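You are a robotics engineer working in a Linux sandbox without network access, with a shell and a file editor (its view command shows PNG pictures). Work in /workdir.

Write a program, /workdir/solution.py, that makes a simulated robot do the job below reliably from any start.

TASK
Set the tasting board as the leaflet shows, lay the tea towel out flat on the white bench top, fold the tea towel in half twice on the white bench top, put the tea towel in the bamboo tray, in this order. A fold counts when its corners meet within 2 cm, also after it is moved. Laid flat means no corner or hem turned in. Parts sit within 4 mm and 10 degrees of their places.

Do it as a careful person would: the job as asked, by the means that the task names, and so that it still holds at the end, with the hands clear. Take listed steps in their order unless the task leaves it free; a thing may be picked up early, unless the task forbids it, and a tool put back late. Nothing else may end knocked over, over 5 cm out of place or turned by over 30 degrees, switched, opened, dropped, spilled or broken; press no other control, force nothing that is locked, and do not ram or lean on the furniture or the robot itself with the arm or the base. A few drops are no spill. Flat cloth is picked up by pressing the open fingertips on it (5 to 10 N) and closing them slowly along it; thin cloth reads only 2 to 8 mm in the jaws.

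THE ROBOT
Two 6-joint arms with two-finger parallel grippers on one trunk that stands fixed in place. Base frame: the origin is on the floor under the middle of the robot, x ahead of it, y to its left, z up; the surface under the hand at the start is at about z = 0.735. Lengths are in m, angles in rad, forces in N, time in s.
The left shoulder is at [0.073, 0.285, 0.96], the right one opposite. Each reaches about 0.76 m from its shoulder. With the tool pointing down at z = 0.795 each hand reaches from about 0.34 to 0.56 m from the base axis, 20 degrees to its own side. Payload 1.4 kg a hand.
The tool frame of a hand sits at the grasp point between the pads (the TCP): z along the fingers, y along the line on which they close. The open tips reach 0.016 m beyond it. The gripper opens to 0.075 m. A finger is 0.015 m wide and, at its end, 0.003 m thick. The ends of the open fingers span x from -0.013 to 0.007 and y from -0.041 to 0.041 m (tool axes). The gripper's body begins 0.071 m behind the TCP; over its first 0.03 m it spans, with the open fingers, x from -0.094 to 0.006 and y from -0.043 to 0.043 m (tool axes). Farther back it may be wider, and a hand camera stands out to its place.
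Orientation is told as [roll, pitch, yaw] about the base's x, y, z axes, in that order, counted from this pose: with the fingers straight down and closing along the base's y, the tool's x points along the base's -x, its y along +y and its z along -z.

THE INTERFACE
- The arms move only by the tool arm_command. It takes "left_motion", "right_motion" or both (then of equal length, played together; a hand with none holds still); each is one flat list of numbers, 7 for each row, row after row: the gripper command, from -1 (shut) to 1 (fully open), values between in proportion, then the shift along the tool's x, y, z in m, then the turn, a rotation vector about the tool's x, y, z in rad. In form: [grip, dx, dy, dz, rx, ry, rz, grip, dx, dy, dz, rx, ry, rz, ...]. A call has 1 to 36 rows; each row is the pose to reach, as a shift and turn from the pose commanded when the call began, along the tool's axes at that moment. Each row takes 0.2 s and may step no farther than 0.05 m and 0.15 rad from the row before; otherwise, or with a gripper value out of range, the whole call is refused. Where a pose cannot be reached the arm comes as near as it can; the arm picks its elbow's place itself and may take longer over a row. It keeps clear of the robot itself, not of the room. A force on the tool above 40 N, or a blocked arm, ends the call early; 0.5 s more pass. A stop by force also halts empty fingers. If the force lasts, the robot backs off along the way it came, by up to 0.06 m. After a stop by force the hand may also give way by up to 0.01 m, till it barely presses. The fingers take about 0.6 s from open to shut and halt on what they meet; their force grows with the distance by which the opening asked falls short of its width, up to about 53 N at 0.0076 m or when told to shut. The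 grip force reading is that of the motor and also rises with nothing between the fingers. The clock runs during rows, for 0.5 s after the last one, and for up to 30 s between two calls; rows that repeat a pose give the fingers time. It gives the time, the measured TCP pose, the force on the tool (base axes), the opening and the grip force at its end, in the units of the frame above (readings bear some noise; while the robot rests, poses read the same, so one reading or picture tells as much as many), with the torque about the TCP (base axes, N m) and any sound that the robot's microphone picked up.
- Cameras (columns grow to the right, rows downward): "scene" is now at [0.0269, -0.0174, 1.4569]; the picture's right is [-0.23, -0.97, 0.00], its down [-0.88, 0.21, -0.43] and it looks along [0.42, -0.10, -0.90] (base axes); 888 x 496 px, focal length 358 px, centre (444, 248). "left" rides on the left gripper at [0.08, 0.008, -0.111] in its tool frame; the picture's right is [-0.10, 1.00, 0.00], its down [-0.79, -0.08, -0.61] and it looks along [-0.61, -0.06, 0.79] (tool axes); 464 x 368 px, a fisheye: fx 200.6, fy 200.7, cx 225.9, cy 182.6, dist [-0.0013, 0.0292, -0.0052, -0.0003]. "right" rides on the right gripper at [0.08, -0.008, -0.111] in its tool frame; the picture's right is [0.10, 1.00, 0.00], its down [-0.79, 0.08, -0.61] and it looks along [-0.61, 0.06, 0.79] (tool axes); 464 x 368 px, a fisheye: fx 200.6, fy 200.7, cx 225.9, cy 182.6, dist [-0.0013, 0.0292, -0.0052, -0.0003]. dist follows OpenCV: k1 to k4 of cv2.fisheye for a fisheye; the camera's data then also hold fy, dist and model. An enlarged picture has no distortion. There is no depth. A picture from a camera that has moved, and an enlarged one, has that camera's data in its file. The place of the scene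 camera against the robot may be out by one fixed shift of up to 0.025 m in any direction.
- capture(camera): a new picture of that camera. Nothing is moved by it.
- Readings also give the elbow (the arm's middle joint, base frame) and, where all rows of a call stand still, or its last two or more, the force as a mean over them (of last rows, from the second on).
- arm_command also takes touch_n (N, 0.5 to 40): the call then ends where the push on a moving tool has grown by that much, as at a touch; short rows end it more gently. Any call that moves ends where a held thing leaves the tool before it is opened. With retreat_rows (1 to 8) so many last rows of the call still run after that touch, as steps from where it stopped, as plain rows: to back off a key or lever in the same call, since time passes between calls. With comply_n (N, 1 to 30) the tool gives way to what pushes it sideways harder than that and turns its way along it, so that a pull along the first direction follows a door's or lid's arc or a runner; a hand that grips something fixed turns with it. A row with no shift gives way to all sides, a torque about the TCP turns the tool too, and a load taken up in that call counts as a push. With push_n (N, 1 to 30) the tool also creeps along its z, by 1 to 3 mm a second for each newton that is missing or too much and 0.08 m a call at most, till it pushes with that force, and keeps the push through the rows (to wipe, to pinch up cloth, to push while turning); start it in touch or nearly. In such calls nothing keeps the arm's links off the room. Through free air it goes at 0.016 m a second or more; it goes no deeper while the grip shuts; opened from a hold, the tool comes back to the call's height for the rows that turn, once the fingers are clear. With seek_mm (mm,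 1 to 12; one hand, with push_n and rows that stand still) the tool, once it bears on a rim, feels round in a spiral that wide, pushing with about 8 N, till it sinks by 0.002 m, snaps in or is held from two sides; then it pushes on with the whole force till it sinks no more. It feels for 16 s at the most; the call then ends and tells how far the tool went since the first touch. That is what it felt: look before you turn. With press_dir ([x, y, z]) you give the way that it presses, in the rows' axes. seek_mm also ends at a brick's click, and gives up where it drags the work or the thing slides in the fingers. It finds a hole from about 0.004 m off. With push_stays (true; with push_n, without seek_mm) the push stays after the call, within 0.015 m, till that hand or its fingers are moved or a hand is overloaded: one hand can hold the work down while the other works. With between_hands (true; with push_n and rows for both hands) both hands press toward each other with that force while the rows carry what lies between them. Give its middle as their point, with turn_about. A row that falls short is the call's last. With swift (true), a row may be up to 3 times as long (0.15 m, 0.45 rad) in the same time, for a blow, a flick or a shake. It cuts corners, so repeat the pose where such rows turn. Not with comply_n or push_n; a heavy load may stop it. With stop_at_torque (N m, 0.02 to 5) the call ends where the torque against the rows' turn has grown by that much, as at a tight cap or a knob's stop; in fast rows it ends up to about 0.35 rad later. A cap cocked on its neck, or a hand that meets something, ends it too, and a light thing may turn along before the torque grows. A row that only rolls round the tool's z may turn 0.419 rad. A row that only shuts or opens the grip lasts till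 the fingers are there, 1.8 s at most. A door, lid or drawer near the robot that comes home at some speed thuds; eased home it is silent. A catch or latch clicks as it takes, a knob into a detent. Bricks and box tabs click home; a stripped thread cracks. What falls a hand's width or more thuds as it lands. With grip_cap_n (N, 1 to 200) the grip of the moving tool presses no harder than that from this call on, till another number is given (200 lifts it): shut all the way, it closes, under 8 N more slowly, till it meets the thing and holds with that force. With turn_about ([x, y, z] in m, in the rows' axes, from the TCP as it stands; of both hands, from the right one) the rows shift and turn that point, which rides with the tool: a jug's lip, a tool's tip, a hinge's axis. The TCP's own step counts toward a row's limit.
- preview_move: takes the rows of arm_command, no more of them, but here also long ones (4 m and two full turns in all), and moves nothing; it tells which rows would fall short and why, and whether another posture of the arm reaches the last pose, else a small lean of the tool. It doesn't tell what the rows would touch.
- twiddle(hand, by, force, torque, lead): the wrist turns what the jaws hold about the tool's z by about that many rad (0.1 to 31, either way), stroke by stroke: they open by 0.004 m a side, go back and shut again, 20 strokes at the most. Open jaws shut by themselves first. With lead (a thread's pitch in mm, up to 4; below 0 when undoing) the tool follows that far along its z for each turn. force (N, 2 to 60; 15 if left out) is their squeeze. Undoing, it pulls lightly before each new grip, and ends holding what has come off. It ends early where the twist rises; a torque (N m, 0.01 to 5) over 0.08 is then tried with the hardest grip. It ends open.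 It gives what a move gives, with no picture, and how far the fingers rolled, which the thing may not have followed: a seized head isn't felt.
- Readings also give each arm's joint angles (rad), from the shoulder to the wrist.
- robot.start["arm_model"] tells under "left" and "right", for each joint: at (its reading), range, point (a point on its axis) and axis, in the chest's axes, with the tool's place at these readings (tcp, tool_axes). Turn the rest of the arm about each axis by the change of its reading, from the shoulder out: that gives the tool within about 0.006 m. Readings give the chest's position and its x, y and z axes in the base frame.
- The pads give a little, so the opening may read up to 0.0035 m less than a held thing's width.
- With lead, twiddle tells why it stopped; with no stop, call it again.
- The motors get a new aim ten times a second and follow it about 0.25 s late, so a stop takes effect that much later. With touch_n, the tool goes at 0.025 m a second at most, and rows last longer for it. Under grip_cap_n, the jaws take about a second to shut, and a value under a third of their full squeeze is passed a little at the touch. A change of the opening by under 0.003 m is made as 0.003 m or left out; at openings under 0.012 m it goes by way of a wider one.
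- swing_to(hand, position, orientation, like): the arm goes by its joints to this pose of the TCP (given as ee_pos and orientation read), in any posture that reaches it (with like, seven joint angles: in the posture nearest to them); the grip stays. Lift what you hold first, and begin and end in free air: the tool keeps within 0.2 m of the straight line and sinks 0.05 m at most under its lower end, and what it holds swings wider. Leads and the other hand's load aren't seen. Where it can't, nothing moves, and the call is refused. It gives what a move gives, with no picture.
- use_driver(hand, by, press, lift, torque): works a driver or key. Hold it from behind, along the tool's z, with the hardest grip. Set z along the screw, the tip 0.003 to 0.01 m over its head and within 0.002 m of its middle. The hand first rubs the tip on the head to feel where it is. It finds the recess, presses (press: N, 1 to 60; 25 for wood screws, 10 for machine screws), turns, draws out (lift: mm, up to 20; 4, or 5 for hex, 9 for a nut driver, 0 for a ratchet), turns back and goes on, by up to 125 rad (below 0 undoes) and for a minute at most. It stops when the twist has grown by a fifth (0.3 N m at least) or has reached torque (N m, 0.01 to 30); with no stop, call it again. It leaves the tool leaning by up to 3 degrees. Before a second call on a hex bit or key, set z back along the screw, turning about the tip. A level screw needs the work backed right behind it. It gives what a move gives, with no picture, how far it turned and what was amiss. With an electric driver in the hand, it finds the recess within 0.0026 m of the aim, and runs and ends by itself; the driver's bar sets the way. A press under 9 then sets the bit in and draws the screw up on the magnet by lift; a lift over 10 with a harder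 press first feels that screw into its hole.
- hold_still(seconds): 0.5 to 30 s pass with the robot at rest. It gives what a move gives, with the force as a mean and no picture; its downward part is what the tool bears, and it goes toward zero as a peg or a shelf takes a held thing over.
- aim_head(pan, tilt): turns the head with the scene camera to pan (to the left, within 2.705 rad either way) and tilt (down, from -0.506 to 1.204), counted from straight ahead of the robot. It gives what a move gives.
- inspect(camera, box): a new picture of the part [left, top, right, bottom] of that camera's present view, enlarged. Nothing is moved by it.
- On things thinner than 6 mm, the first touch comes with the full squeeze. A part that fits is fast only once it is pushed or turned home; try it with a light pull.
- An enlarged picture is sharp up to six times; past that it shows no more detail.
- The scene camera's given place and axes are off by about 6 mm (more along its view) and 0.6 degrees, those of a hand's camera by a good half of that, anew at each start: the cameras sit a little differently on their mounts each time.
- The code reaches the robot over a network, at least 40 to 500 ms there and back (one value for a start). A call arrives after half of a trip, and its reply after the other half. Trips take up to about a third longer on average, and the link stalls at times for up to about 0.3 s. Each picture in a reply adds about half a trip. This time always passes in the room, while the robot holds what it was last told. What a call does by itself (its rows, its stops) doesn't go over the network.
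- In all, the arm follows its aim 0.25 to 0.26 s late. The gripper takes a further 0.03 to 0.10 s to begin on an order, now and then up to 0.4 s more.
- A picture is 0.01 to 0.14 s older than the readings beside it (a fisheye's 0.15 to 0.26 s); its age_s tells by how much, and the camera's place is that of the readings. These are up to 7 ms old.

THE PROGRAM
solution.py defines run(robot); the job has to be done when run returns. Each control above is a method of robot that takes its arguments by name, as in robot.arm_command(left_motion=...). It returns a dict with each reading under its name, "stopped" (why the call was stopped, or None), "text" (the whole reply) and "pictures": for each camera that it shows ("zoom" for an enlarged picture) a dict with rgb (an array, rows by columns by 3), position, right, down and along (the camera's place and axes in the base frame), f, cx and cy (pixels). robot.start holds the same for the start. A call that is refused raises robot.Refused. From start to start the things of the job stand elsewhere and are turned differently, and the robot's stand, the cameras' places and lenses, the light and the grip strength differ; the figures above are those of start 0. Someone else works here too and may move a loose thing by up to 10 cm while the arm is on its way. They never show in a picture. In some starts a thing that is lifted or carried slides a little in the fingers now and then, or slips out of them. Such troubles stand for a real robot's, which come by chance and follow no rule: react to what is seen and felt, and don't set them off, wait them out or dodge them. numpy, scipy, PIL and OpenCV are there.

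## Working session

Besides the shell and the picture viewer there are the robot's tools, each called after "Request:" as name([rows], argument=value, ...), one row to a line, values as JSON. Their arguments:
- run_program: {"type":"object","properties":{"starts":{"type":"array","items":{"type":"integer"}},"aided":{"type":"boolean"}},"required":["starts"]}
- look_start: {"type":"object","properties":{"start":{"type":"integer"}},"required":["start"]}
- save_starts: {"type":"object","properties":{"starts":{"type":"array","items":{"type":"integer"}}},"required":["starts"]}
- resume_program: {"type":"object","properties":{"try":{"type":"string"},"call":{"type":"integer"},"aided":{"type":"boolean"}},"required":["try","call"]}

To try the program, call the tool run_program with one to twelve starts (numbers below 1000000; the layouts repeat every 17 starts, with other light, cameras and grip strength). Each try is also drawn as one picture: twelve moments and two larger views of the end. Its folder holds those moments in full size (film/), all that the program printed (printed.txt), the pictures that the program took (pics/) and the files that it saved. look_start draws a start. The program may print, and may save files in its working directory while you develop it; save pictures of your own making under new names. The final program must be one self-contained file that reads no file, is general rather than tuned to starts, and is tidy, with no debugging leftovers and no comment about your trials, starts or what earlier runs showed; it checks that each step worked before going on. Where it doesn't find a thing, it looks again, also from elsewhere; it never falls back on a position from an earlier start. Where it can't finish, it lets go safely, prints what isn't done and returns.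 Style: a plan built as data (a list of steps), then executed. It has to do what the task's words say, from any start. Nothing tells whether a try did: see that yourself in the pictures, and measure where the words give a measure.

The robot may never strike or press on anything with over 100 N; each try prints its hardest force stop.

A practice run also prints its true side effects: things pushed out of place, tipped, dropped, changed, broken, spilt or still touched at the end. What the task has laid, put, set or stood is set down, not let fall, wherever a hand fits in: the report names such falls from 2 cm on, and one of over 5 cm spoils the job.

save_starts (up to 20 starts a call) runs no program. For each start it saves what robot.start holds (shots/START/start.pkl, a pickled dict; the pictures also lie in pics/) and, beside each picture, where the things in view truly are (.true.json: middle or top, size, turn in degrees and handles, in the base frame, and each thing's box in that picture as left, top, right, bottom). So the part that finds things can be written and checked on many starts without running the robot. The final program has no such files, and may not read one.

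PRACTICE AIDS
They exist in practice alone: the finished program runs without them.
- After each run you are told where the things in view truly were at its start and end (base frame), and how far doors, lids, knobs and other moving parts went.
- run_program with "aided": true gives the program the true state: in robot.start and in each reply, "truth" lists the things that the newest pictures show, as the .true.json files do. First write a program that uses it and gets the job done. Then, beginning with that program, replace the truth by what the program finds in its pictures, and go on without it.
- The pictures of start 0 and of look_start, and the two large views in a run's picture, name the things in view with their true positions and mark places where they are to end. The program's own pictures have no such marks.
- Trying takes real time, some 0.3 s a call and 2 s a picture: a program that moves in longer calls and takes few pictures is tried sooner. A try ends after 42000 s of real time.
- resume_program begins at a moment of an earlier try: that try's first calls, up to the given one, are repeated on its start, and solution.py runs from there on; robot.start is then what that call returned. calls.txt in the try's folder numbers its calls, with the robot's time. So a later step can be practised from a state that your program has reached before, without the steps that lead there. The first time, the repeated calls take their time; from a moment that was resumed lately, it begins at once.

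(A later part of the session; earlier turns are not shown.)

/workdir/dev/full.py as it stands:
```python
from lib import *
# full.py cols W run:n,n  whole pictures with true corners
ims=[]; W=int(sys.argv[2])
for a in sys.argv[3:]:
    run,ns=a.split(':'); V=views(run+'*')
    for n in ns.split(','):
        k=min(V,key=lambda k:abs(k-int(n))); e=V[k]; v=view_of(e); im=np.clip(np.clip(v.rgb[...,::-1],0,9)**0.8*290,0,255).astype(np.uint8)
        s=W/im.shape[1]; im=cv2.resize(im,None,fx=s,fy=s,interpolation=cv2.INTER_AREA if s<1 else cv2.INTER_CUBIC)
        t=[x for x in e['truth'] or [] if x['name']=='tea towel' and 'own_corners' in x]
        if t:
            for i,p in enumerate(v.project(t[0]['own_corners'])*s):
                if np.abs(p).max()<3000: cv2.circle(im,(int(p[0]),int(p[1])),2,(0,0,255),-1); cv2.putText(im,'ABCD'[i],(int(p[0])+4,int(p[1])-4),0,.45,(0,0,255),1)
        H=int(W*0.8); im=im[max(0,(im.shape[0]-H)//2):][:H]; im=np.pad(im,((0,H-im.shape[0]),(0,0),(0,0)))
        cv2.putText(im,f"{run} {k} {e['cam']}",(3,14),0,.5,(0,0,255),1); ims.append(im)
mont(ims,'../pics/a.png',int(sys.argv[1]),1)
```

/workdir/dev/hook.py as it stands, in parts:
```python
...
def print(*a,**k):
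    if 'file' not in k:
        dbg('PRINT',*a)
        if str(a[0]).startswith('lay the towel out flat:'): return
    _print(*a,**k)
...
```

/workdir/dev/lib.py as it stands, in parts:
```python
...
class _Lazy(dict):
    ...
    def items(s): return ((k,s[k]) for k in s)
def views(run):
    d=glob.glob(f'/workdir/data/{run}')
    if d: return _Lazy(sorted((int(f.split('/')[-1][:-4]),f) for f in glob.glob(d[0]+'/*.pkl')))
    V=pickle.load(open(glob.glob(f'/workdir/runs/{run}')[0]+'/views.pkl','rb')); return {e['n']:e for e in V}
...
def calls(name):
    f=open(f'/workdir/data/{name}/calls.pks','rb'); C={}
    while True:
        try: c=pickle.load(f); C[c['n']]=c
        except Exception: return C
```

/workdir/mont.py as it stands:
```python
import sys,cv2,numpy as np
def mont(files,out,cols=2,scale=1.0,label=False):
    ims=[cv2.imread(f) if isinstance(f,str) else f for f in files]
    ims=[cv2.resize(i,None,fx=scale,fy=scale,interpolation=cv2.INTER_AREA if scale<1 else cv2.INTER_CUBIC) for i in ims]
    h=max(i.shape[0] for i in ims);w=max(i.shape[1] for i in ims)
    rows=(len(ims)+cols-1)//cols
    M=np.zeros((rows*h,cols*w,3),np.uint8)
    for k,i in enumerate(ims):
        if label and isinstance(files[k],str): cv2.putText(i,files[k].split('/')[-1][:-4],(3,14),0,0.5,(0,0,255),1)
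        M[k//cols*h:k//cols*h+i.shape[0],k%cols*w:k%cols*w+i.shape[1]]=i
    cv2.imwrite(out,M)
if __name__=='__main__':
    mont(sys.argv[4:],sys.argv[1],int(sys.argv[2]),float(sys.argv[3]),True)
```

Request:
resume_program(try="072_start270", call=641, aided=true)

```text
start 270: the program ran to its end; ended at 879 s after 21 calls; force stops 0; side effects: none; picture: runs/073_start270/film.png
truly, at the start (base frame, m): tasting board middle [0.502, -0.309, 0.743], turned -81.0 degrees; clay teapot middle [0.351, -0.274, 0.759], turned -94.0 degrees; teapot lid middle [0.484, -0.516, 0.748], turned 110.0 degrees; tasting cup middle [0.357, -0.09, 0.752], turned 56.0 degrees; tasting cup middle [0.262, -0.293, 0.752], turned -41.0 degrees; tasting cup middle [0.343, -0.388, 0.752], turned -80.0 degrees; tea towel middle [0.411, 0.036, 0.751], its own corners [[0.429, 0.148, 0.737], [0.376, 0.063, 0.736], [0.457, -0.059, 0.736], [0.489, 0.076, 0.742]], 25% lying open; white bench top top [0.57, -0.01, 0.735], turned -90.0 degrees; bamboo tray top [0.41, 0.325, 0.739], turned -90.0 degrees; bamboo tray middle [0.41, 0.325, 0.746], turned -90.0 degrees; leaflet middle [0.754, -0.287, 0.868], turned -89.0 degrees
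truly, at the end (base frame, m): tasting board middle [0.502, -0.309, 0.743], turned -81.0 degrees; clay teapot middle [0.537, -0.305, 0.769], turned -81.0 degrees; teapot lid middle [0.537, -0.302, 0.799], turned 130.0 degrees; tasting cup middle [0.471, -0.38, 0.762], turned -15.0 degrees; tasting cup middle [0.462, -0.313, 0.762], turned 169.0 degrees; tasting cup middle [0.453, -0.249, 0.762], turned -31.0 degrees; tea towel middle [0.626, 0.051, 0.744], its own corners [[0.578, -0.009, 0.738], [0.611, -0.001, 0.736], [0.595, 0.004, 0.736], [0.559, 0.052, 0.736]], 20% lying open; white bench top top [0.57, -0.01, 0.735], turned -90.0 degrees; bamboo tray top [0.41, 0.325, 0.739], turned -90.0 degrees; bamboo tray middle [0.41, 0.325, 0.746], turned -90.0 degrees; leaflet middle [0.754, -0.287, 0.868], turned -89.0 degrees
stop 646 the right hand's way is out of reach
{'g': 28} gath 25,25,22,23 w27.8,28.2 z0.0 | eased 25,25,22,23 w27.8,28.5 z-0.3 | shut 37,36,31,45 w4.8,4.5 z-0.3 | t 16,0,5,-21 r -46,12,28,6 z 1,1,1,3 => 74
real 134 clock 878.7 calls 21
```

```bash
cd /workdir/dev; tail -21 ../runs/073_start270/calls.txt | tr '\n' ';'; cat ../runs/073_start270/dbg.txt | cut -c1-300; python3 - <<'E'
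from lib import *
K=calls('073_start270')
for n,c in K.items():
    if 'out of reach' in c['st']['text']: print(n,c['st']['text'][:400],len(c['k']['left_motion'])/7)
K=calls('072_start270'); print(len(K[646]['k']['left_motion'])/7,K[646]['st']['text'][:200]); print([n for n in K if 636<n<652])
V=views('073_start270'); print(list(V))
E
python3 full.py 3 450 073_start270:4,8,13
```

```text
642 847.8 s arm_command;643 848.9 s hold_still;644 849.0 s capture;645 849.2 s inspect;646 850.3 s arm_command;647 851.4 s hold_still;648 851.6 s capture;649 851.8 s inspect;650 859.3 s arm_command;651 860.3 s arm_command;652 861.4 s hold_still;653 861.5 s capture;654 861.7 s inspect;655 863.0 s arm_command;656 865.4 s arm_command;657 868.8 s arm_command;658 870.9 s arm_command;659 871.7 s arm_command;660 874.9 s arm_command;661 877.1 s arm_command;662 878.7 s arm_command;  17  870.9 STOP  ('l', [0.203, 0.022, 0.858], [3.6, -5.1, -2.2]) ('r', [0.218, -0.097, 0.82], [2.5, 2.4, 2.0]) gap -0.006
  18  871.7 STOP  ('l', [0.191, 0.021, 0.853], [3.3, -3.9, -0.9]) ('r', [0.217, -0.097, 0.819], [0.8, 2.7, 0.7]) gap -0.007
  18  871.7 PRINT stop 646 the right hand's way is out of reach
  21  878.7 PRINT {'g': 28} gath 25,25,22,23 w27.8,28.2 z0.0 | eased 25,25,22,23 w27.8,28.5 z-0.3 | shut 37,36,31,45 w4.8,4.5 z-0.3 | t 16,0,5,-21 r -46,12,28,6 z 1,1,1,3 => 74
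17 clock: 870.9
left_ee_pos: [0.2032, 0.0225, 0.8578]
left_orientation: [0.339, -0.599, -1.724]
left_contact_force: [3.6, -5.1, -2.2]
left_moment: [0.08, 0.07, -0.09]
left_gripper_width: 0.0045
left_finger_force: 9.9
left_joint angles: [1.154, -0.112, 0.0, 2.569, 0.005, 1.564, -0.463]
left_elbow: [0.056, 0.3081, 1.222]
right_ee_pos: [0.2175, -0.0967, 0.8197]
right_orientation: [-0.44, -0.572, 2.045]
 13.0
18 clock: 871.7
left_ee_pos: [0.1907, 0.0208, 0.8531]
left_orientation: [0.423, -0.59, -1.775]
left_contact_force: [3.3, -3.9, -0.9]
left_moment: [0.01, 0.09, -0.08]
left_gripper_width: 0.0045
left_finger_force: 10.6
left_joint angles: [1.244, -0.117, 0.0, 2.627, -0.073, 1.669, -0.435]
left_elbow: [0.0572, 0.3099, 1.2219]
right_ee_pos: [0.217, -0.0972, 0.8194]
right_orientation: [-0.438, -0.572, 2.04 6.0
11.0 clock: 856.5
left_ee_pos: [0.3825, 0.0595, 0.749]
left_orientation: [0.885, -0.555, -2.145]
left_contact_force: [1.7, 0.8, 2.3]
left_moment: [0.03, 0.05, -0.04]
left_gripper_width: 0.0038
left_finger_
[637, 638, 639, 644, 646, 647, 648, 649, 650, 651]
[3, 4, 7, 8, 12, 13]
```

View /workdir/pics/a.png

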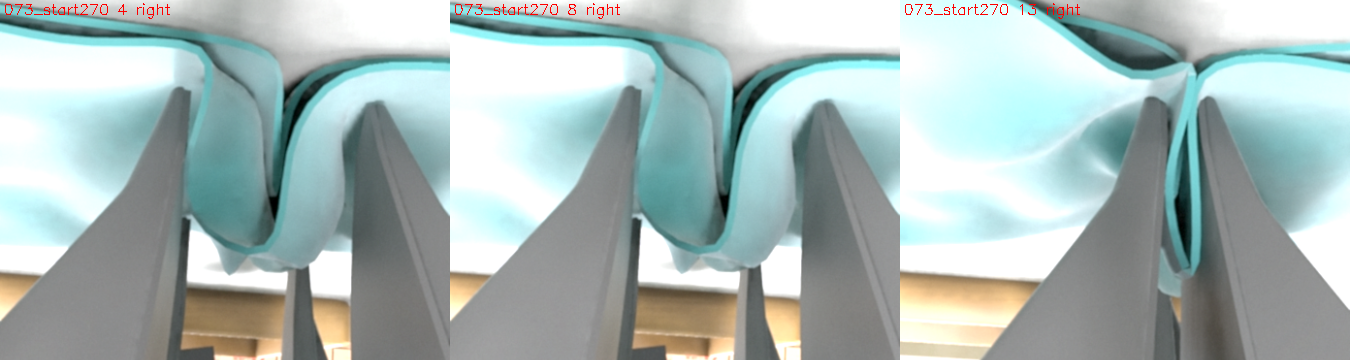

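```bash
cd /workdir; ls; wc -l src/*.py; cat dev/x7.py
```

```text
data
dev
mont.py
pics
runs
shots
solution.py
src
src_v10
src_v11
src_v12
src_v13
src_v14
src_v15
src_v16
src_v2
src_v3
src_v4
src_v5
src_v6
src_v7
src_v8
src_v9
start0
   117 src/a_base.py
   304 src/b_arm.py
   267 src/c_view.py
   106 src/d_space.py
   117 src/d_things.py
   182 src/e_find.py
   266 src/f_world.py
   330 src/g_tea.py
   193 src/h_cloth.py
   399 src/i_hands.py
   393 src/j_towel.py
   254 src/k_folds.py
    90 src/z_plan.py
  3018 total
exec(open('/workdir/dev/x2.py').read().split('class TimeUp')[0])
def load_calls(name):
    f=open(f'/workdir/data/{name}/calls.pks','rb'); C={}
    while True:
        try: c=_pickle.load(f); C[c['n']]=c
        except Exception: return C
def replay(rig,K,n):
    before=K[max(k for k in K if k<n)]['aim']; k=dict(K[n]['k']); rows={}
    for h in SIDES:
        if h+'_motion' in k:
            R=np.reshape(k.pop(h+'_motion'),(-1,7)); rows[h]=[(Pose(*before[h])@Pose(r[1:4],rot(r[4:])),(r[0]+1)/2*FULL_OPENING) for r in R]
    try: rig.play(rig.spaced(rows,k.get('swift',False)),**k)
    except Stopped as s: print('stop',n,str(s)[:60])
def main(robot):
    job=Job(robot); rig=job.rig; name=V.get('src','072')+'_start%d'%START; K=load_calls(name); M=_pickle.load(open(f'/workdir/runs/{name}/marks.pkl','rb'))
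    i=min((i for i,m in enumerate(M) if m['tag']=='gathered'),key=lambda i:abs(K[max(k for k in K if k<=M[i-1]['n'])]['st']['clock']-rig.state['clock']))
    P=M[i-1]; last=K[max(k for k in K if k<=P['n'])]; h=max(SIDES,key=lambda h:P['w'][h]); job.tuned=set(SIDES)
    for k in SIDES: rig.aim[k]=Pose(*last['aim'][k]); rig.opening[k]=0.073 if k==h else 0.043
    T={k:tips_of(Pose(*P['tools'][k])) for k in SIDES}; v=unit((T[h]-T[OTHER[h]])[:2]); u=across(v)*np.sign(across(v)[0])
    o=np.argsort(P['C'][:,:2]@u); o=list(o[:2][np.argsort(-P['C'][o[:2],2])])+list(o[2:][np.argsort(P['C'][o[2:],2])])
    f=lambda v:','.join('%d'%round(x) for x in v); out=[]; z0={k:rig.pose(k).p for k in SIDES}
    def note(tag,pic=False):
        if pic:
            w=job.hand_view(h); rig.zoom(h,w,tips_of(rig.pose(h))+0.012*UP+0.035*np.concatenate([np.eye(3),-np.eye(3)]))
        C=np.array(_towel()['own_corners']); out.append('%s %s w%.1f,%.1f z%.1f'%(tag,f((C[o,:2]-P['C'][o,:2])@u*1e3*[1,1,-1,-1]),rig.width(h)*1e3,rig.width(OTHER[h])*1e3,(rig.pose(h).p-z0[h])[2]*1e3))
    if 'off' in V or 'open' in V or 'ins' in V:
        goal=rig.pose(h).shifted(at(V.get('off',0)*1e-3*u-V.get('ins',0)*1e-3*v,0)); push_on(rig,{h:[rig.pose(h).shifted(0.012*UP)]}); rig.grip([h],V.get('open',73)*1e-3)
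        for _ in range(2): rig.settle(h,goal.shifted(0.01*UP))
        rig.settle(h,goal,sink=True,press=10.0); out.append('moved %.1f'%((rig.pose(h).p-z0[h])[:2]@u*1e3))
    if 'do' in V: exec(V['do'],{**globals(),**locals()})
    else:
        sweep(rig,{k:np.zeros(2) for k in SIDES},V['g']*1e-3,12); note('gath',True)
        push_on(rig,{k:[rig.pose(k).shifted(V.get('lift',0)*1e-3*UP)] for k in SIDES}); note('eased',True)
        rig.grip(SIDES,0.0,rows=V.get('rows',6)); rig.grip(SIDES,0.0,rows=2,grip_cap_n=200); note('shut',True)
    for n in K:
        if M[i+1]['n']<n<=M[i+7]['n']: replay(rig,K,n)
    E=np.array(_towel()['own_corners'])[o]; L=M[i+5]; v2=unit((L['tools'][h][0]-L['tools'][OTHER[h]][0])[:2]); u2=across(v2)*np.sign(across(v2)[0]); e=(E-E.mean(0))*1e3
    print({k:x for k,x in VARIANTS[('run',RUN)].items() if k!='do'},' | '.join(out),'| t',f(e[:,:2]@(u2-v2)/1.414),'r',f(e[:,:2]@(u2+v2)/1.414),'z',f(E[:,2]*1e3-735),'=> %d'%(norm(E[:,None]-E).max()*1e3))
```

```bash
cd /workdir; cat src/i_hands.py
```

```text
# ---------------------------------------------------------------- holding cloth

LAYER = 0.0018  # what a pinched layer reads in the jaws
BACK = 0.006  # how far a pinch goes back inward as it is set down
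SLIP = 1.05  # how much farther the fingers turn than the towel that they press on
TAUT = 0.008  # how far a hand that walks out to a corner leads its fingers, so that it pushes no wrinkle in
LOWEST_VIEW = 0.055  # a camera nearer to the bench than this sees the towel too nearly edge-on
MOST_STRAY = 0.022  # a sighting that puts a hand farther than this from its usual offset is mistaken
HOLDING_BALLS = hand_balls(0.02)
CLOTH_LEANS = (0.0, 0.12, 0.25, 0.38, 0.5, 0.62, 0.72, 0.8)
MORE_DIP = (0.0, -0.04, 0.03)  # for the first, second and third try at a pinch

# A place to pinch: the spot between the open fingertips, the way from the inner finger to the outer one, the opening,
# what a turn from the best way costs, how much farther inward the hand stands when it is shut, the angle by which the
# outer finger is the lower one, the opening at which the fingers stop pressing, and the range of layers for a good hold.
Nip = namedtuple("Nip", "spot way opening cost slide dip gathered bite", defaults=(0.0, 0.0, 0.0, 0.0, (0.35, np.inf)))
Pinch = namedtuple("Pinch", "ease nip tool")


def tips_at(point, R):
    """The tool's pose with the lowest edge of its fingertips at a point."""
    return Pose(np.asarray(point, float) - tips_of(Pose(np.zeros(3), R)), R)


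def tips_of(pose):
    return pose([0.0065 * np.clip(-4 * pose.R[2, 0], -1, 1), 0, TIP])


def when_shut(nip, tool):
    return tool.shifted(at(-nip.slide * nip.way, 0))


def pinch_options(job, room, hand, nips):
    """The ways for a hand to pinch at one of these nips, the best first."""
    balls, options = hand_balls(nips[0].opening), []
    for nip, half, lean in itertools.product(nips, (0, np.pi), CLOTH_LEANS):
        yaw, dip = wrap(bearing(nip.way) + np.pi / 2 + half), nip.dip + (nip.dip > 0) * MORE_DIP[job.misses[hand] % 3]
        tool = tips_at(at(nip.spot, BENCH_Z + 0.001), rot(at(dip * across(nip.way), 0)) @ tool_axes(yaw, lean))
        reach = min(job.rig.slack(hand, tool), job.rig.slack(hand, when_shut(nip, tool)) if nip.slide else np.inf)
        reach = min(reach, job.rig.slack(hand, tool.shifted(0.05 * UP)) + 0.15) / 0.6 if reach > 0 else 0.0
        clear = room.gap(tool, balls) / 0.012 if reach > 0 else 0.0
        if clear > 0.1:
            cost = 0.4 * lean ** 2 + nip.cost + 0.12 * abs(wrap(yaw - facing_out(hand, nip.spot)))
            cost += sum(0.3 for who, tried in job.failed
                        if who == hand and norm(tried.p - tool.p) < 0.015 and norm(rotvec(tried.R.T @ tool.R)) < 0.2)
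            options.append(Pinch(min(reach, clear, 1.0) - cost, nip, tool))
    return sorted(options, key=lambda option: -option.ease)


def plan_pinches(job, nips, tray_open=False, spare=0.0):
    """The best pinches among these nips (by hand) that leave the arms room for each other; None if there are none."""
    if not all(nips.values()):
        return None
    room, balls = Room(job.blocks(tray_open=tray_open)), hand_balls(0.05)
    options = [pinch_options(job, room, hand, each)[:24] for hand, each in nips.items()]
    best = (-np.inf, None)
    for choice in sorted(itertools.product(*options), key=lambda pinches: -sum(each.ease for each in pinches)):
        ease, pinches = sum(each.ease for each in choice), dict(zip(nips, choice))
        if ease <= best[0]:
            break
        gap = 1.0 if len(choice) == 1 else job.rig.gap({hand: each.tool for hand, each in pinches.items()}, balls) - spare
        if 0.004 < gap < 1 and choice[0].nip.slide:
            gap = min(gap, job.rig.gap({hand: when_shut(each.nip, each.tool) for hand, each in pinches.items()}, HOLDING_BALLS))
        if gap > 0.004:
            best = max(best, (ease - 30 * max(0.025 - gap, 0), pinches), key=lambda option: option[0])
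    return best[1]


def ease_of(pinches):
    return min(each.ease for each in pinches.values()) if pinches else -9.0


def can_pinch(job, pinches):
    """Whether the robot would bring the hands to these pinches and let them press."""
    return job.rig.can_go({hand: job.way_to(hand, each.tool) + [each.tool.shifted(by * UP) for by in (0.04, 0.0, -0.02)]
                           for hand, each in pinches.items()})


def checked_pinches(job, nips, **options):
    """The best pinches among these nips that the robot would make; None if there are none."""
    for _ in range(4):
        pinches = plan_pinches(job, nips, **options)
        if not pinches or can_pinch(job, pinches):
            return pinches
        alone = [hand for hand, each in pinches.items() if not can_pinch(job, {hand: each})]
        job.failed += [(hand, pinches[hand].tool) for hand in alone or pinches]
    return None


def easiest_pinch(job, nips, **options):
    """The best pinch among these nips for either hand, with the other one out of the way; None if there is none."""
    hands = sorted(SIDES, key=lambda hand: -ease_of(plan_pinches(job, {hand: nips}, **options)))
    for hand in hands:
        job.park([OTHER[hand]])
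        pinches = checked_pinches(job, {hand: nips}, **options)
        if pinches:
            return pinches
    return None


def camera_height(tool):
    return tool([0.08, 0, -0.111])[2] - BENCH_Z


def lies_low(job, cloth):
    """Whether the towel is folded or nearly spread out, and not in a heap."""
    return bool(job.folds) or cloth.area > 0.7 * TOWEL_SIDE ** 2


def sight_cloth(job, hand, cloth, spot, shift, tilt=0.0):
    """Sets a hand right by the towel's outline round a spot, as both cameras see it; a flat towel also tells its tilt."""
    if camera_height(job.rig.pose(hand)) < LOWEST_VIEW:
        return
    reach, tilt = (0.32, tilt) if lies_low(job, cloth) else (0.08, 0.0)
    view, edge, known = job.hand_view(hand), cloth.edge_near(spot, reach), upright(at(spot, cloth.chart.z))
    hidden = job.finger_mask(hand, view) + opened((view.light < 0.3) & ~is_cloth(view), 2)
    fit = fit_pose([view], lambda eye, _: [edge], known, [*shift, tilt, tilt, 0.015], [0.014, 0.009, 0.005, 0.003],
                   [hidden], near=0.002)
    dbg("cloth seen", hand, (fit.pose.p - known.p) * 1e3, np.degrees(rotvec(fit.pose.R)), fit.share)
    if fit.share > 0.45 and norm((job.stray(hand) + known.p - fit.pose.p)[:2]) < MOST_STRAY:
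        job.rig.register(hand, [view], fit.pose, known)
        job.twists[hand] += [job.rig.twist[hand]] * (tilt > 0)
        job.rig.twist[hand] = np.median(job.twists[hand], 0)


def find_fingertip(view, clouds, expected):
    """How far a fingertip stands from where it is thought to be in a picture from above, and how well it shows.

    The hand is given as clouds of points round its parts, that finger first."""
    tip = clouds[0][:4].mean(0)
    chart = Chart(tip, 0.05, 0.0005, tip[2])
    finger, hand = (chart.draw(view, view.covered(parts, 0)) > 0.5 for parts in (clouds[:1], clouds))
    near = norm(chart.points - tip) < 0.016
    inside, around = finger & near, ~hand & near
    if not inside.any() or around.sum() < 0.42 * near.sum():
        return np.zeros(3), 0.0
    brightest = min(np.percentile(chart.draw(view, view.light)[finger], 40) + 0.22, 0.6)
    dark = chart.draw(view, (view.teal < 0.78 * np.percentile(view.teal, 90)) & (view.light < brightest) & ~is_wood(view))
    score = cv2.filter2D(dark, -1, inside / inside.sum() - around / around.sum())
    stray = norm((chart.points - tip - expected)[..., :2]) / MOST_STRAY
    column, row = cv2.minMaxLoc(score - 0.3 * stray ** 2)[3]
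    return at(chart.place([column, row]) - tip[:2], 0), score[row, column] * (stray[row, column] < 1)


def sight_tips(job, hand):
    """Sets a hand right by its nearer fingertip as the scene camera sees it; False if that doesn't show."""
    rig, tool = job.rig, job.rig.pose(hand)
    fingers = [tool(cloud) for cloud in finger_clouds(rig.width(hand) - 0.002)]  # the rim mirrors the towel
    finger = min(fingers, key=lambda each: norm(each[0] - job.scene.pose.p))
    body = tool(list(itertools.product((-0.094, 0.006), (-0.043, 0.043), (-0.071, -0.1))))
    view = rig.zoom("scene", job.scene, finger[0] + 0.06 * np.concatenate([np.eye(3), -np.eye(3)]))
    shift, score = find_fingertip(view, [finger, body], -job.stray(hand))
    dbg("tip seen", hand, shift * 1e3, score, (job.stray(hand) + shift) * 1e3)
    if score > 0.7:
        rig.offset[hand] = rig.offset[hand] + shift
    return score > 0.7


def sight_close(job, hand, cloth, spot, height_slack):
    """Sets a hand right that is close over the towel."""
    if not (lies_low(job, cloth) and sight_tips(job, hand)):
        sight_cloth(job, hand, cloth, spot, [0.005, 0.005, height_slack])


def push_on(rig, ways, **options):
    """Moves hands through poses, going on where the robot stops because cloth has left the fingers."""
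    for _ in range(4):
        try:
            return rig.move(ways, **options)
        except Stopped as stop:
            if "left the" not in str(stop):
                raise
        hand, way = next(iter(ways.items()))
        passed = np.argmin([norm(pose.p - rig.pose(hand).p) for pose in way])
        ways = {hand: way[min(passed + 1, len(way) - 1):] for hand, way in ways.items()}
        options["pace"] = np.min(options.get("pace", 0.03))
    raise Trouble("the cloth keeps catching on the fingers")


def sweep(rig, shifts, opening, rows):
    """Opens or shuts fingers that press on the cloth while the hands shift along it."""
    starts, done = {hand: (rig.reading(hand), rig.lead(hand), rig.opening[hand]) for hand in shifts}, 0
    for _ in range(4):
        try:
            return rig.play(rig.spaced({
                hand: [(rig.ahead(hand, pose.shifted(share * at(shifts[hand], 0)), lead), width + share * (opening - width))
                       for share in np.arange(done + 1, rows + 1) / rows] for hand, (pose, lead, width) in starts.items()}))
        except Stopped as stop:
            if "left the" not in str(stop):
                raise
        share = min((rig.width(hand) - width) / (opening - width or 1.0) for hand, (_, _, width) in starts.items())
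        done = int(np.clip(share * rows, done, rows - 1))
    raise Trouble("the cloth keeps catching on the fingers")


def come_over(job, cloth, pinches):
    """Brings hands over their pinches, and sets them right by the towel."""
    rig = job.rig
    opening = max(each.nip.opening for each in pinches.values())
    for hand in pinches:
        rig.offset[hand] = rig.offset[hand] - job.stray(hand)
    job.come_to({hand: drawn_in(rig, hand, each.tool.shifted(max(0.035, 0.095 - camera_height(each.tool)) * UP), 0.05)
                 for hand, each in pinches.items()}, opening)
    for hand, each in pinches.items():
        if each.nip.opening < opening:
            rig.grip([hand], each.nip.opening)
        sight_cloth(job, hand, cloth, each.nip.spot, [0.007, 0.007, 0.003], 0.01)


def press_on(job, cloth, pinches, force, within, layers=1):
    """Sets the fingertips down on the towel by eye, within so much of their spots, and presses."""
    rig = job.rig
    come_over(job, cloth, pinches)
    push_on(rig, {hand: [each.tool.shifted(0.018 * UP)] for hand, each in pinches.items()}, pace=0.012)
    for hand, each in pinches.items():
        spot, tool, bias = each.nip.spot, each.tool.shifted(0.001 * (layers - 1) * UP), np.zeros(3)
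        for more in (2, 1, 0):
            for _ in range(4):
                rig.settle(hand, tool.shifted(bias + (0.006 + 0.002 * layers) * UP))
                sight_close(job, hand, cloth, spot, 0.002)
                dbg("hover", hand, (rig.pose(hand).p - tool.p - bias) * 1e3)
                if norm((rig.pose(hand).p - tool.p - bias)[:2]) < within:
                    break
            rig.settle(hand, rig.pose(hand).at_height(tool.p[2]), sink=True, press=force)
            sunk = tool.p[2] - rig.pose(hand).p[2]
            if rig.state[hand + "_contact_force"][2] > 4:
                rig.offset[hand] = rig.offset[hand] + sunk * UP
            sight_close(job, hand, cloth, spot, 0.0005)
            miss = at(rig.pose(hand).p - tool.p, 0)
            dbg("pressed", hand, sunk * 1e3, (rig.pose(hand).p - tool.p) * 1e3, rig.state[hand + "_contact_force"])
            if not more or abs(miss[:2] @ each.nip.way) < 1.2 * within and norm(miss) < 2 * within:
                break
            bias = bias - 0.5 * miss
            push_on(rig, {hand: [rig.pose(hand).shifted(0.008 * UP)]})
    dbg("TRUE", "pressed")


def pinch(job, cloth, pinches, force, within, layers=1):
    """Presses the open fingertips on the towel, shuts them along it and lifts them a little."""
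    rig = job.rig
    job.failed += [(hand, each.tool) for hand, each in pinches.items()]
    press_on(job, cloth, pinches, force, within, layers)
    slides = {hand: each.nip.slide * each.nip.way for hand, each in pinches.items()}
    job.outer = {hand: np.sign(each.tool.R[:2, 1] @ each.nip.way) for hand, each in pinches.items() if each.nip.slide}
    gathered = min(each.nip.gathered for each in pinches.values())
    sweep(rig, {hand: -slide for hand, slide in slides.items()}, gathered, 12)
    if gathered:
        dbg("TRUE", "gathered", [job.hand_view(h) and 0 for h in pinches])
        push_on(rig, {hand: [rig.pose(hand)] for hand in pinches}, opening=0.0)
    rig.grip(pinches, 0.0, rows=2, grip_cap_n=200)
    dbg("TRUE", "shut")
    for hand in pinches:
        job.misses[hand] = (job.misses[hand] + 1) * (rig.width(hand) < 0.35 * LAYER)
    if not all(each.nip.bite[0] < rig.width(hand) / LAYER < each.nip.bite[1] for hand, each in pinches.items()):
        if gathered:
            push_on(rig, {hand: [rig.pose(hand)] for hand in pinches}, press=0.6 * force)
        sweep(rig, {hand: 1.2 * slide for hand, slide in slides.items()}, max(each.nip.opening for each in pinches.values()), 8)
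        dbg("TRUE", "undone")
        lift_off(job, pinches)
        raise Trouble("the fingers didn't get a good hold of the towel")
    job.turned_over = False
    for hand in pinches:
        job.offsets[hand].append(rig.offset[hand])
    haul(job, {hand: [rig.pose(hand).shifted(0.015 * UP)] for hand in pinches}, pace=0.008)
    dbg("TRUE", "lifted")
    del job.failed[-len(pinches):]


def haul(job, ways, **options):
    """Moves hands that hold the towel, and checks that they still do."""
    push_on(job.rig, ways, **options)
    if min(job.rig.width(hand) for hand in ways) < 0.35 * LAYER:
        raise Trouble("the fingers don't hold the towel")


HOLDING_TRIALS = sorted((abs(tilt) + 2 * abs(turn), tilt, turn)
                        for tilt in np.arange(-4, 12) * 0.12 for turn in np.arange(-5, 6) * 0.25)


def holding_at(job, room, hand, point, R):
    """The strain and the pose of a hand with its fingertips at a point and axes as like R as the arm can have them."""
    now, out, best = job.rig.pose(hand), facing_out(hand, point), (np.inf, None)
    axis, rolled = -at(across(heading(out)), 0), wrap(tool_yaw(now) - facing_out(hand, now.p))
    rolled += wrap(tool_yaw(Pose(point, R)) - out - rolled)
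    too_far = rolled - np.clip(rolled, -2.2, 2.2)  # the wrist can't roll on round the back
    for cost, tilt, turn in HOLDING_TRIALS:
        if cost >= best[0]:
            break
        pose = tips_at(point, rot(axis * tilt) @ rot(UP * (turn - too_far)) @ R)
        cost += 3 * max(0.5 - job.rig.slack(hand, pose), 0)
        if cost < best[0]:
            low = (pose(HOLDING_BALLS[:, :3])[:, 2] - HOLDING_BALLS[:, 3])[HOLDING_BALLS[:, 2] < -0.04].min()
            cost += 150 * (max(0.012 - room.gap(pose, HOLDING_BALLS), 0) + max(BENCH_Z + 0.014 - low, 0))
            best = min(best, (cost, pose), key=lambda option: option[0])
    return best[0] + 2 * abs(too_far), best[1]


def along(job, points, axes):
    """Ways (by hand) for fingertips that go through points, with axes like these."""
    room = Room(job.blocks(tray_open=True))
    return {hand: [holding_at(job, room, hand, point, axes[hand])[1] for point in points[hand]] for hand in points}


def release(job, slides, opening):
    """Opens the fingers as they slide on, and lifts them clear."""
    rig = job.rig
    push_on(rig, {hand: [rig.pose(hand).shifted(at(slide, 0))] for hand, slide in slides.items()}, opening=opening, pace=0.008)
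    rig.grip(slides, opening, rows=2)
    dbg("TRUE", "opened")
    lift_off(job, slides)


def lift_off(job, hands):
    rig, job.outer = job.rig, {}
    up = {hand: job.over(hand, rig.pose(hand), rig.pose(hand).p[2] + 0.05, 0.02) for hand in hands}
    push_on(rig, {hand: [up[hand], aside] for hand, aside in job.parted(up).items()}, pace=0.015)


def free_stroke(job, hand, shift, opening):
    """As much of a level shift as a hand has room and reach for."""
    room, balls, pose = Room(job.blocks(tray_open=True)), hand_balls(opening), job.rig.pose(hand)
    return next((by for by in np.linspace(at(shift, 0), 0, 12)
                 if room.gap(pose.shifted(by), balls) > 0.004 and job.rig.slack(hand, pose.shifted(by)) > 0), np.zeros(3))


def smooth_out(job, hands, opening, onward):
    """Undoes the pinches: presses them on the bench and opens the fingers as they stroke outward and draw the towel on."""
    rig = job.rig
    outward = {hand: job.outer[hand] * unit(rig.pose(hand).R[:2, 1]) for hand in hands}
    down = {hand: rig.pose(hand).shifted(at(-BACK * way, BENCH_Z + 0.001 - tips_of(rig.pose(hand))[2]))
            for hand, way in outward.items()}
    rig.move({hand: [pose] for hand, pose in down.items()}, pace=0.007, then_press=5.0)
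    dbg("TRUE", "down")
    sweep(rig, {hand: free_stroke(job, hand, (opening / 2 + BACK + 0.004) * way + onward, opening)
                for hand, way in outward.items()}, opening, 8)
    dbg("TRUE", "opened")
    lift_off(job, outward)


def upper_side(pose):
    """The way from the lower finger of a tilted hand to the upper one."""
    return pose.R[:, 1] * np.clip(pose.R[2, 1] / 0.2, -1, 1)


def slip_out(job, hands, steps, opening):
    """Lifts the upper finger of tilted hands off the towel and draws the lower one out from under it, by these steps."""
    rig = job.rig
    push_on(rig, {hand: [rig.pose(hand).shifted(upper_side(rig.pose(hand)) * opening / 2)] for hand in hands},
            opening=opening, pace=0.004)
    rig.grip(hands, opening, rows=3)
    dbg("TRUE", "opened")
    poses = {hand: rig.pose(hand) for hand in hands}
    push_on(rig, along(job, {hand: tips_of(pose) + np.array(steps) for hand, pose in poses.items()},
                       {hand: pose.R for hand, pose in poses.items()}), pace=0.01)
    dbg("TRUE", "out")
    lift_off(job, hands)


def sliding_way(tool, middle, shift, turn):
    """The poses that shift a tool, then turn it about the towel's middle; both at once would tip it onto one finger."""
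    shares = ((0.5, 0.0), (1.0, 0.0), (1.0, 0.25), (1.0, 0.5), (1.0, 0.75), (1.0, 1.0))
    return [upright(at(middle + moved * shift, 0), turned * SLIP * turn) @ tool.shifted(at(-middle, 0)) for moved, turned in shares]


def slide_towel(job, cloth, layers, turn, goal):
    """Presses the open fingertips on the towel's middle, slides that to a goal and turns it; or by half, if need be."""
    rig, room, balls, box = job.rig, Room(job.blocks(tray_open=True)), hand_balls(FULL_OPENING), cloth.box()
    middle, long = cloth.core(0.03), np.argmax(sides_of(box))
    nips = [Nip(middle, heading(bearing(box[long - 3] - box[long]) + angle), FULL_OPENING, 0.3 * abs(angle))
            for angle in np.arange(-1, 3) * np.pi / 4]
    options = []
    for hand in SIDES:
        for each, share in itertools.product(pinch_options(job, room, hand, nips), (1.0, 0.5)):
            way = sliding_way(each.tool, middle, share * (goal - cloth.middle), share * turn)
            ease = min(min(rig.slack(hand, pose) / 0.6, room.gap(pose, balls) / 0.012) for pose in way)
            options.append((min(ease, 1.0) + each.ease + 3 * share if ease > 0 else -np.inf, hand, each, way, share * turn))
    ease, hand, each, way, turn = max(options, key=lambda option: option[0], default=[-np.inf] * 5)
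    if ease == -np.inf:
        raise Trouble("the towel's middle is out of reach")
    dbg("slide", hand, ease, turn, middle, way[-1].p, tool_yaw(each.tool))
    press_on(job, cloth, {hand: each}, 7.0, 0.012, layers)
    for poses, force in ((way[:2], 6.0), (way[2:], 12.0)):
        push_on(rig, {hand: [pose.at_height(rig.pose(hand).p[2]) for pose in poses]}, pace=0.01, turn=0.08, press=force)
        dbg("TRUE", "slid", rig.state[hand + "_contact_force"], rig.state[hand + "_moment"])
    lift_off(job, [hand])
    job.folds, job.turned_over = [heading(bearing(way) + turn) for way in job.folds], False


def walk_fingers(job, hand, level, tip, way, stances):
    """Takes a hand that presses on the towel through stances on the way out to a corner's tip.

    A stance is the hand's dip from its level axes, which it takes first, and how far the two fingers are from the tip."""
    rig = job.rig
    for (_, *before), (dip, *after) in zip(stances, stances[1:]):
        for inner, outer in (before, after):
            middle = at(tip - ((inner + outer) / 2 - TAUT) * way, tips_of(rig.pose(hand))[2])
            push_on(rig, {hand: [tips_at(middle, rot(at(dip * across(way), 0)) @ level)]},
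                    opening=inner - outer, pace=0.004, turn=0.05, press=9.0)
        dbg("TRUE", "stance", inner, outer, 1e3 * ((tip - tips_of(rig.pose(hand))[:2]) @ way - (inner + outer) / 2))
```

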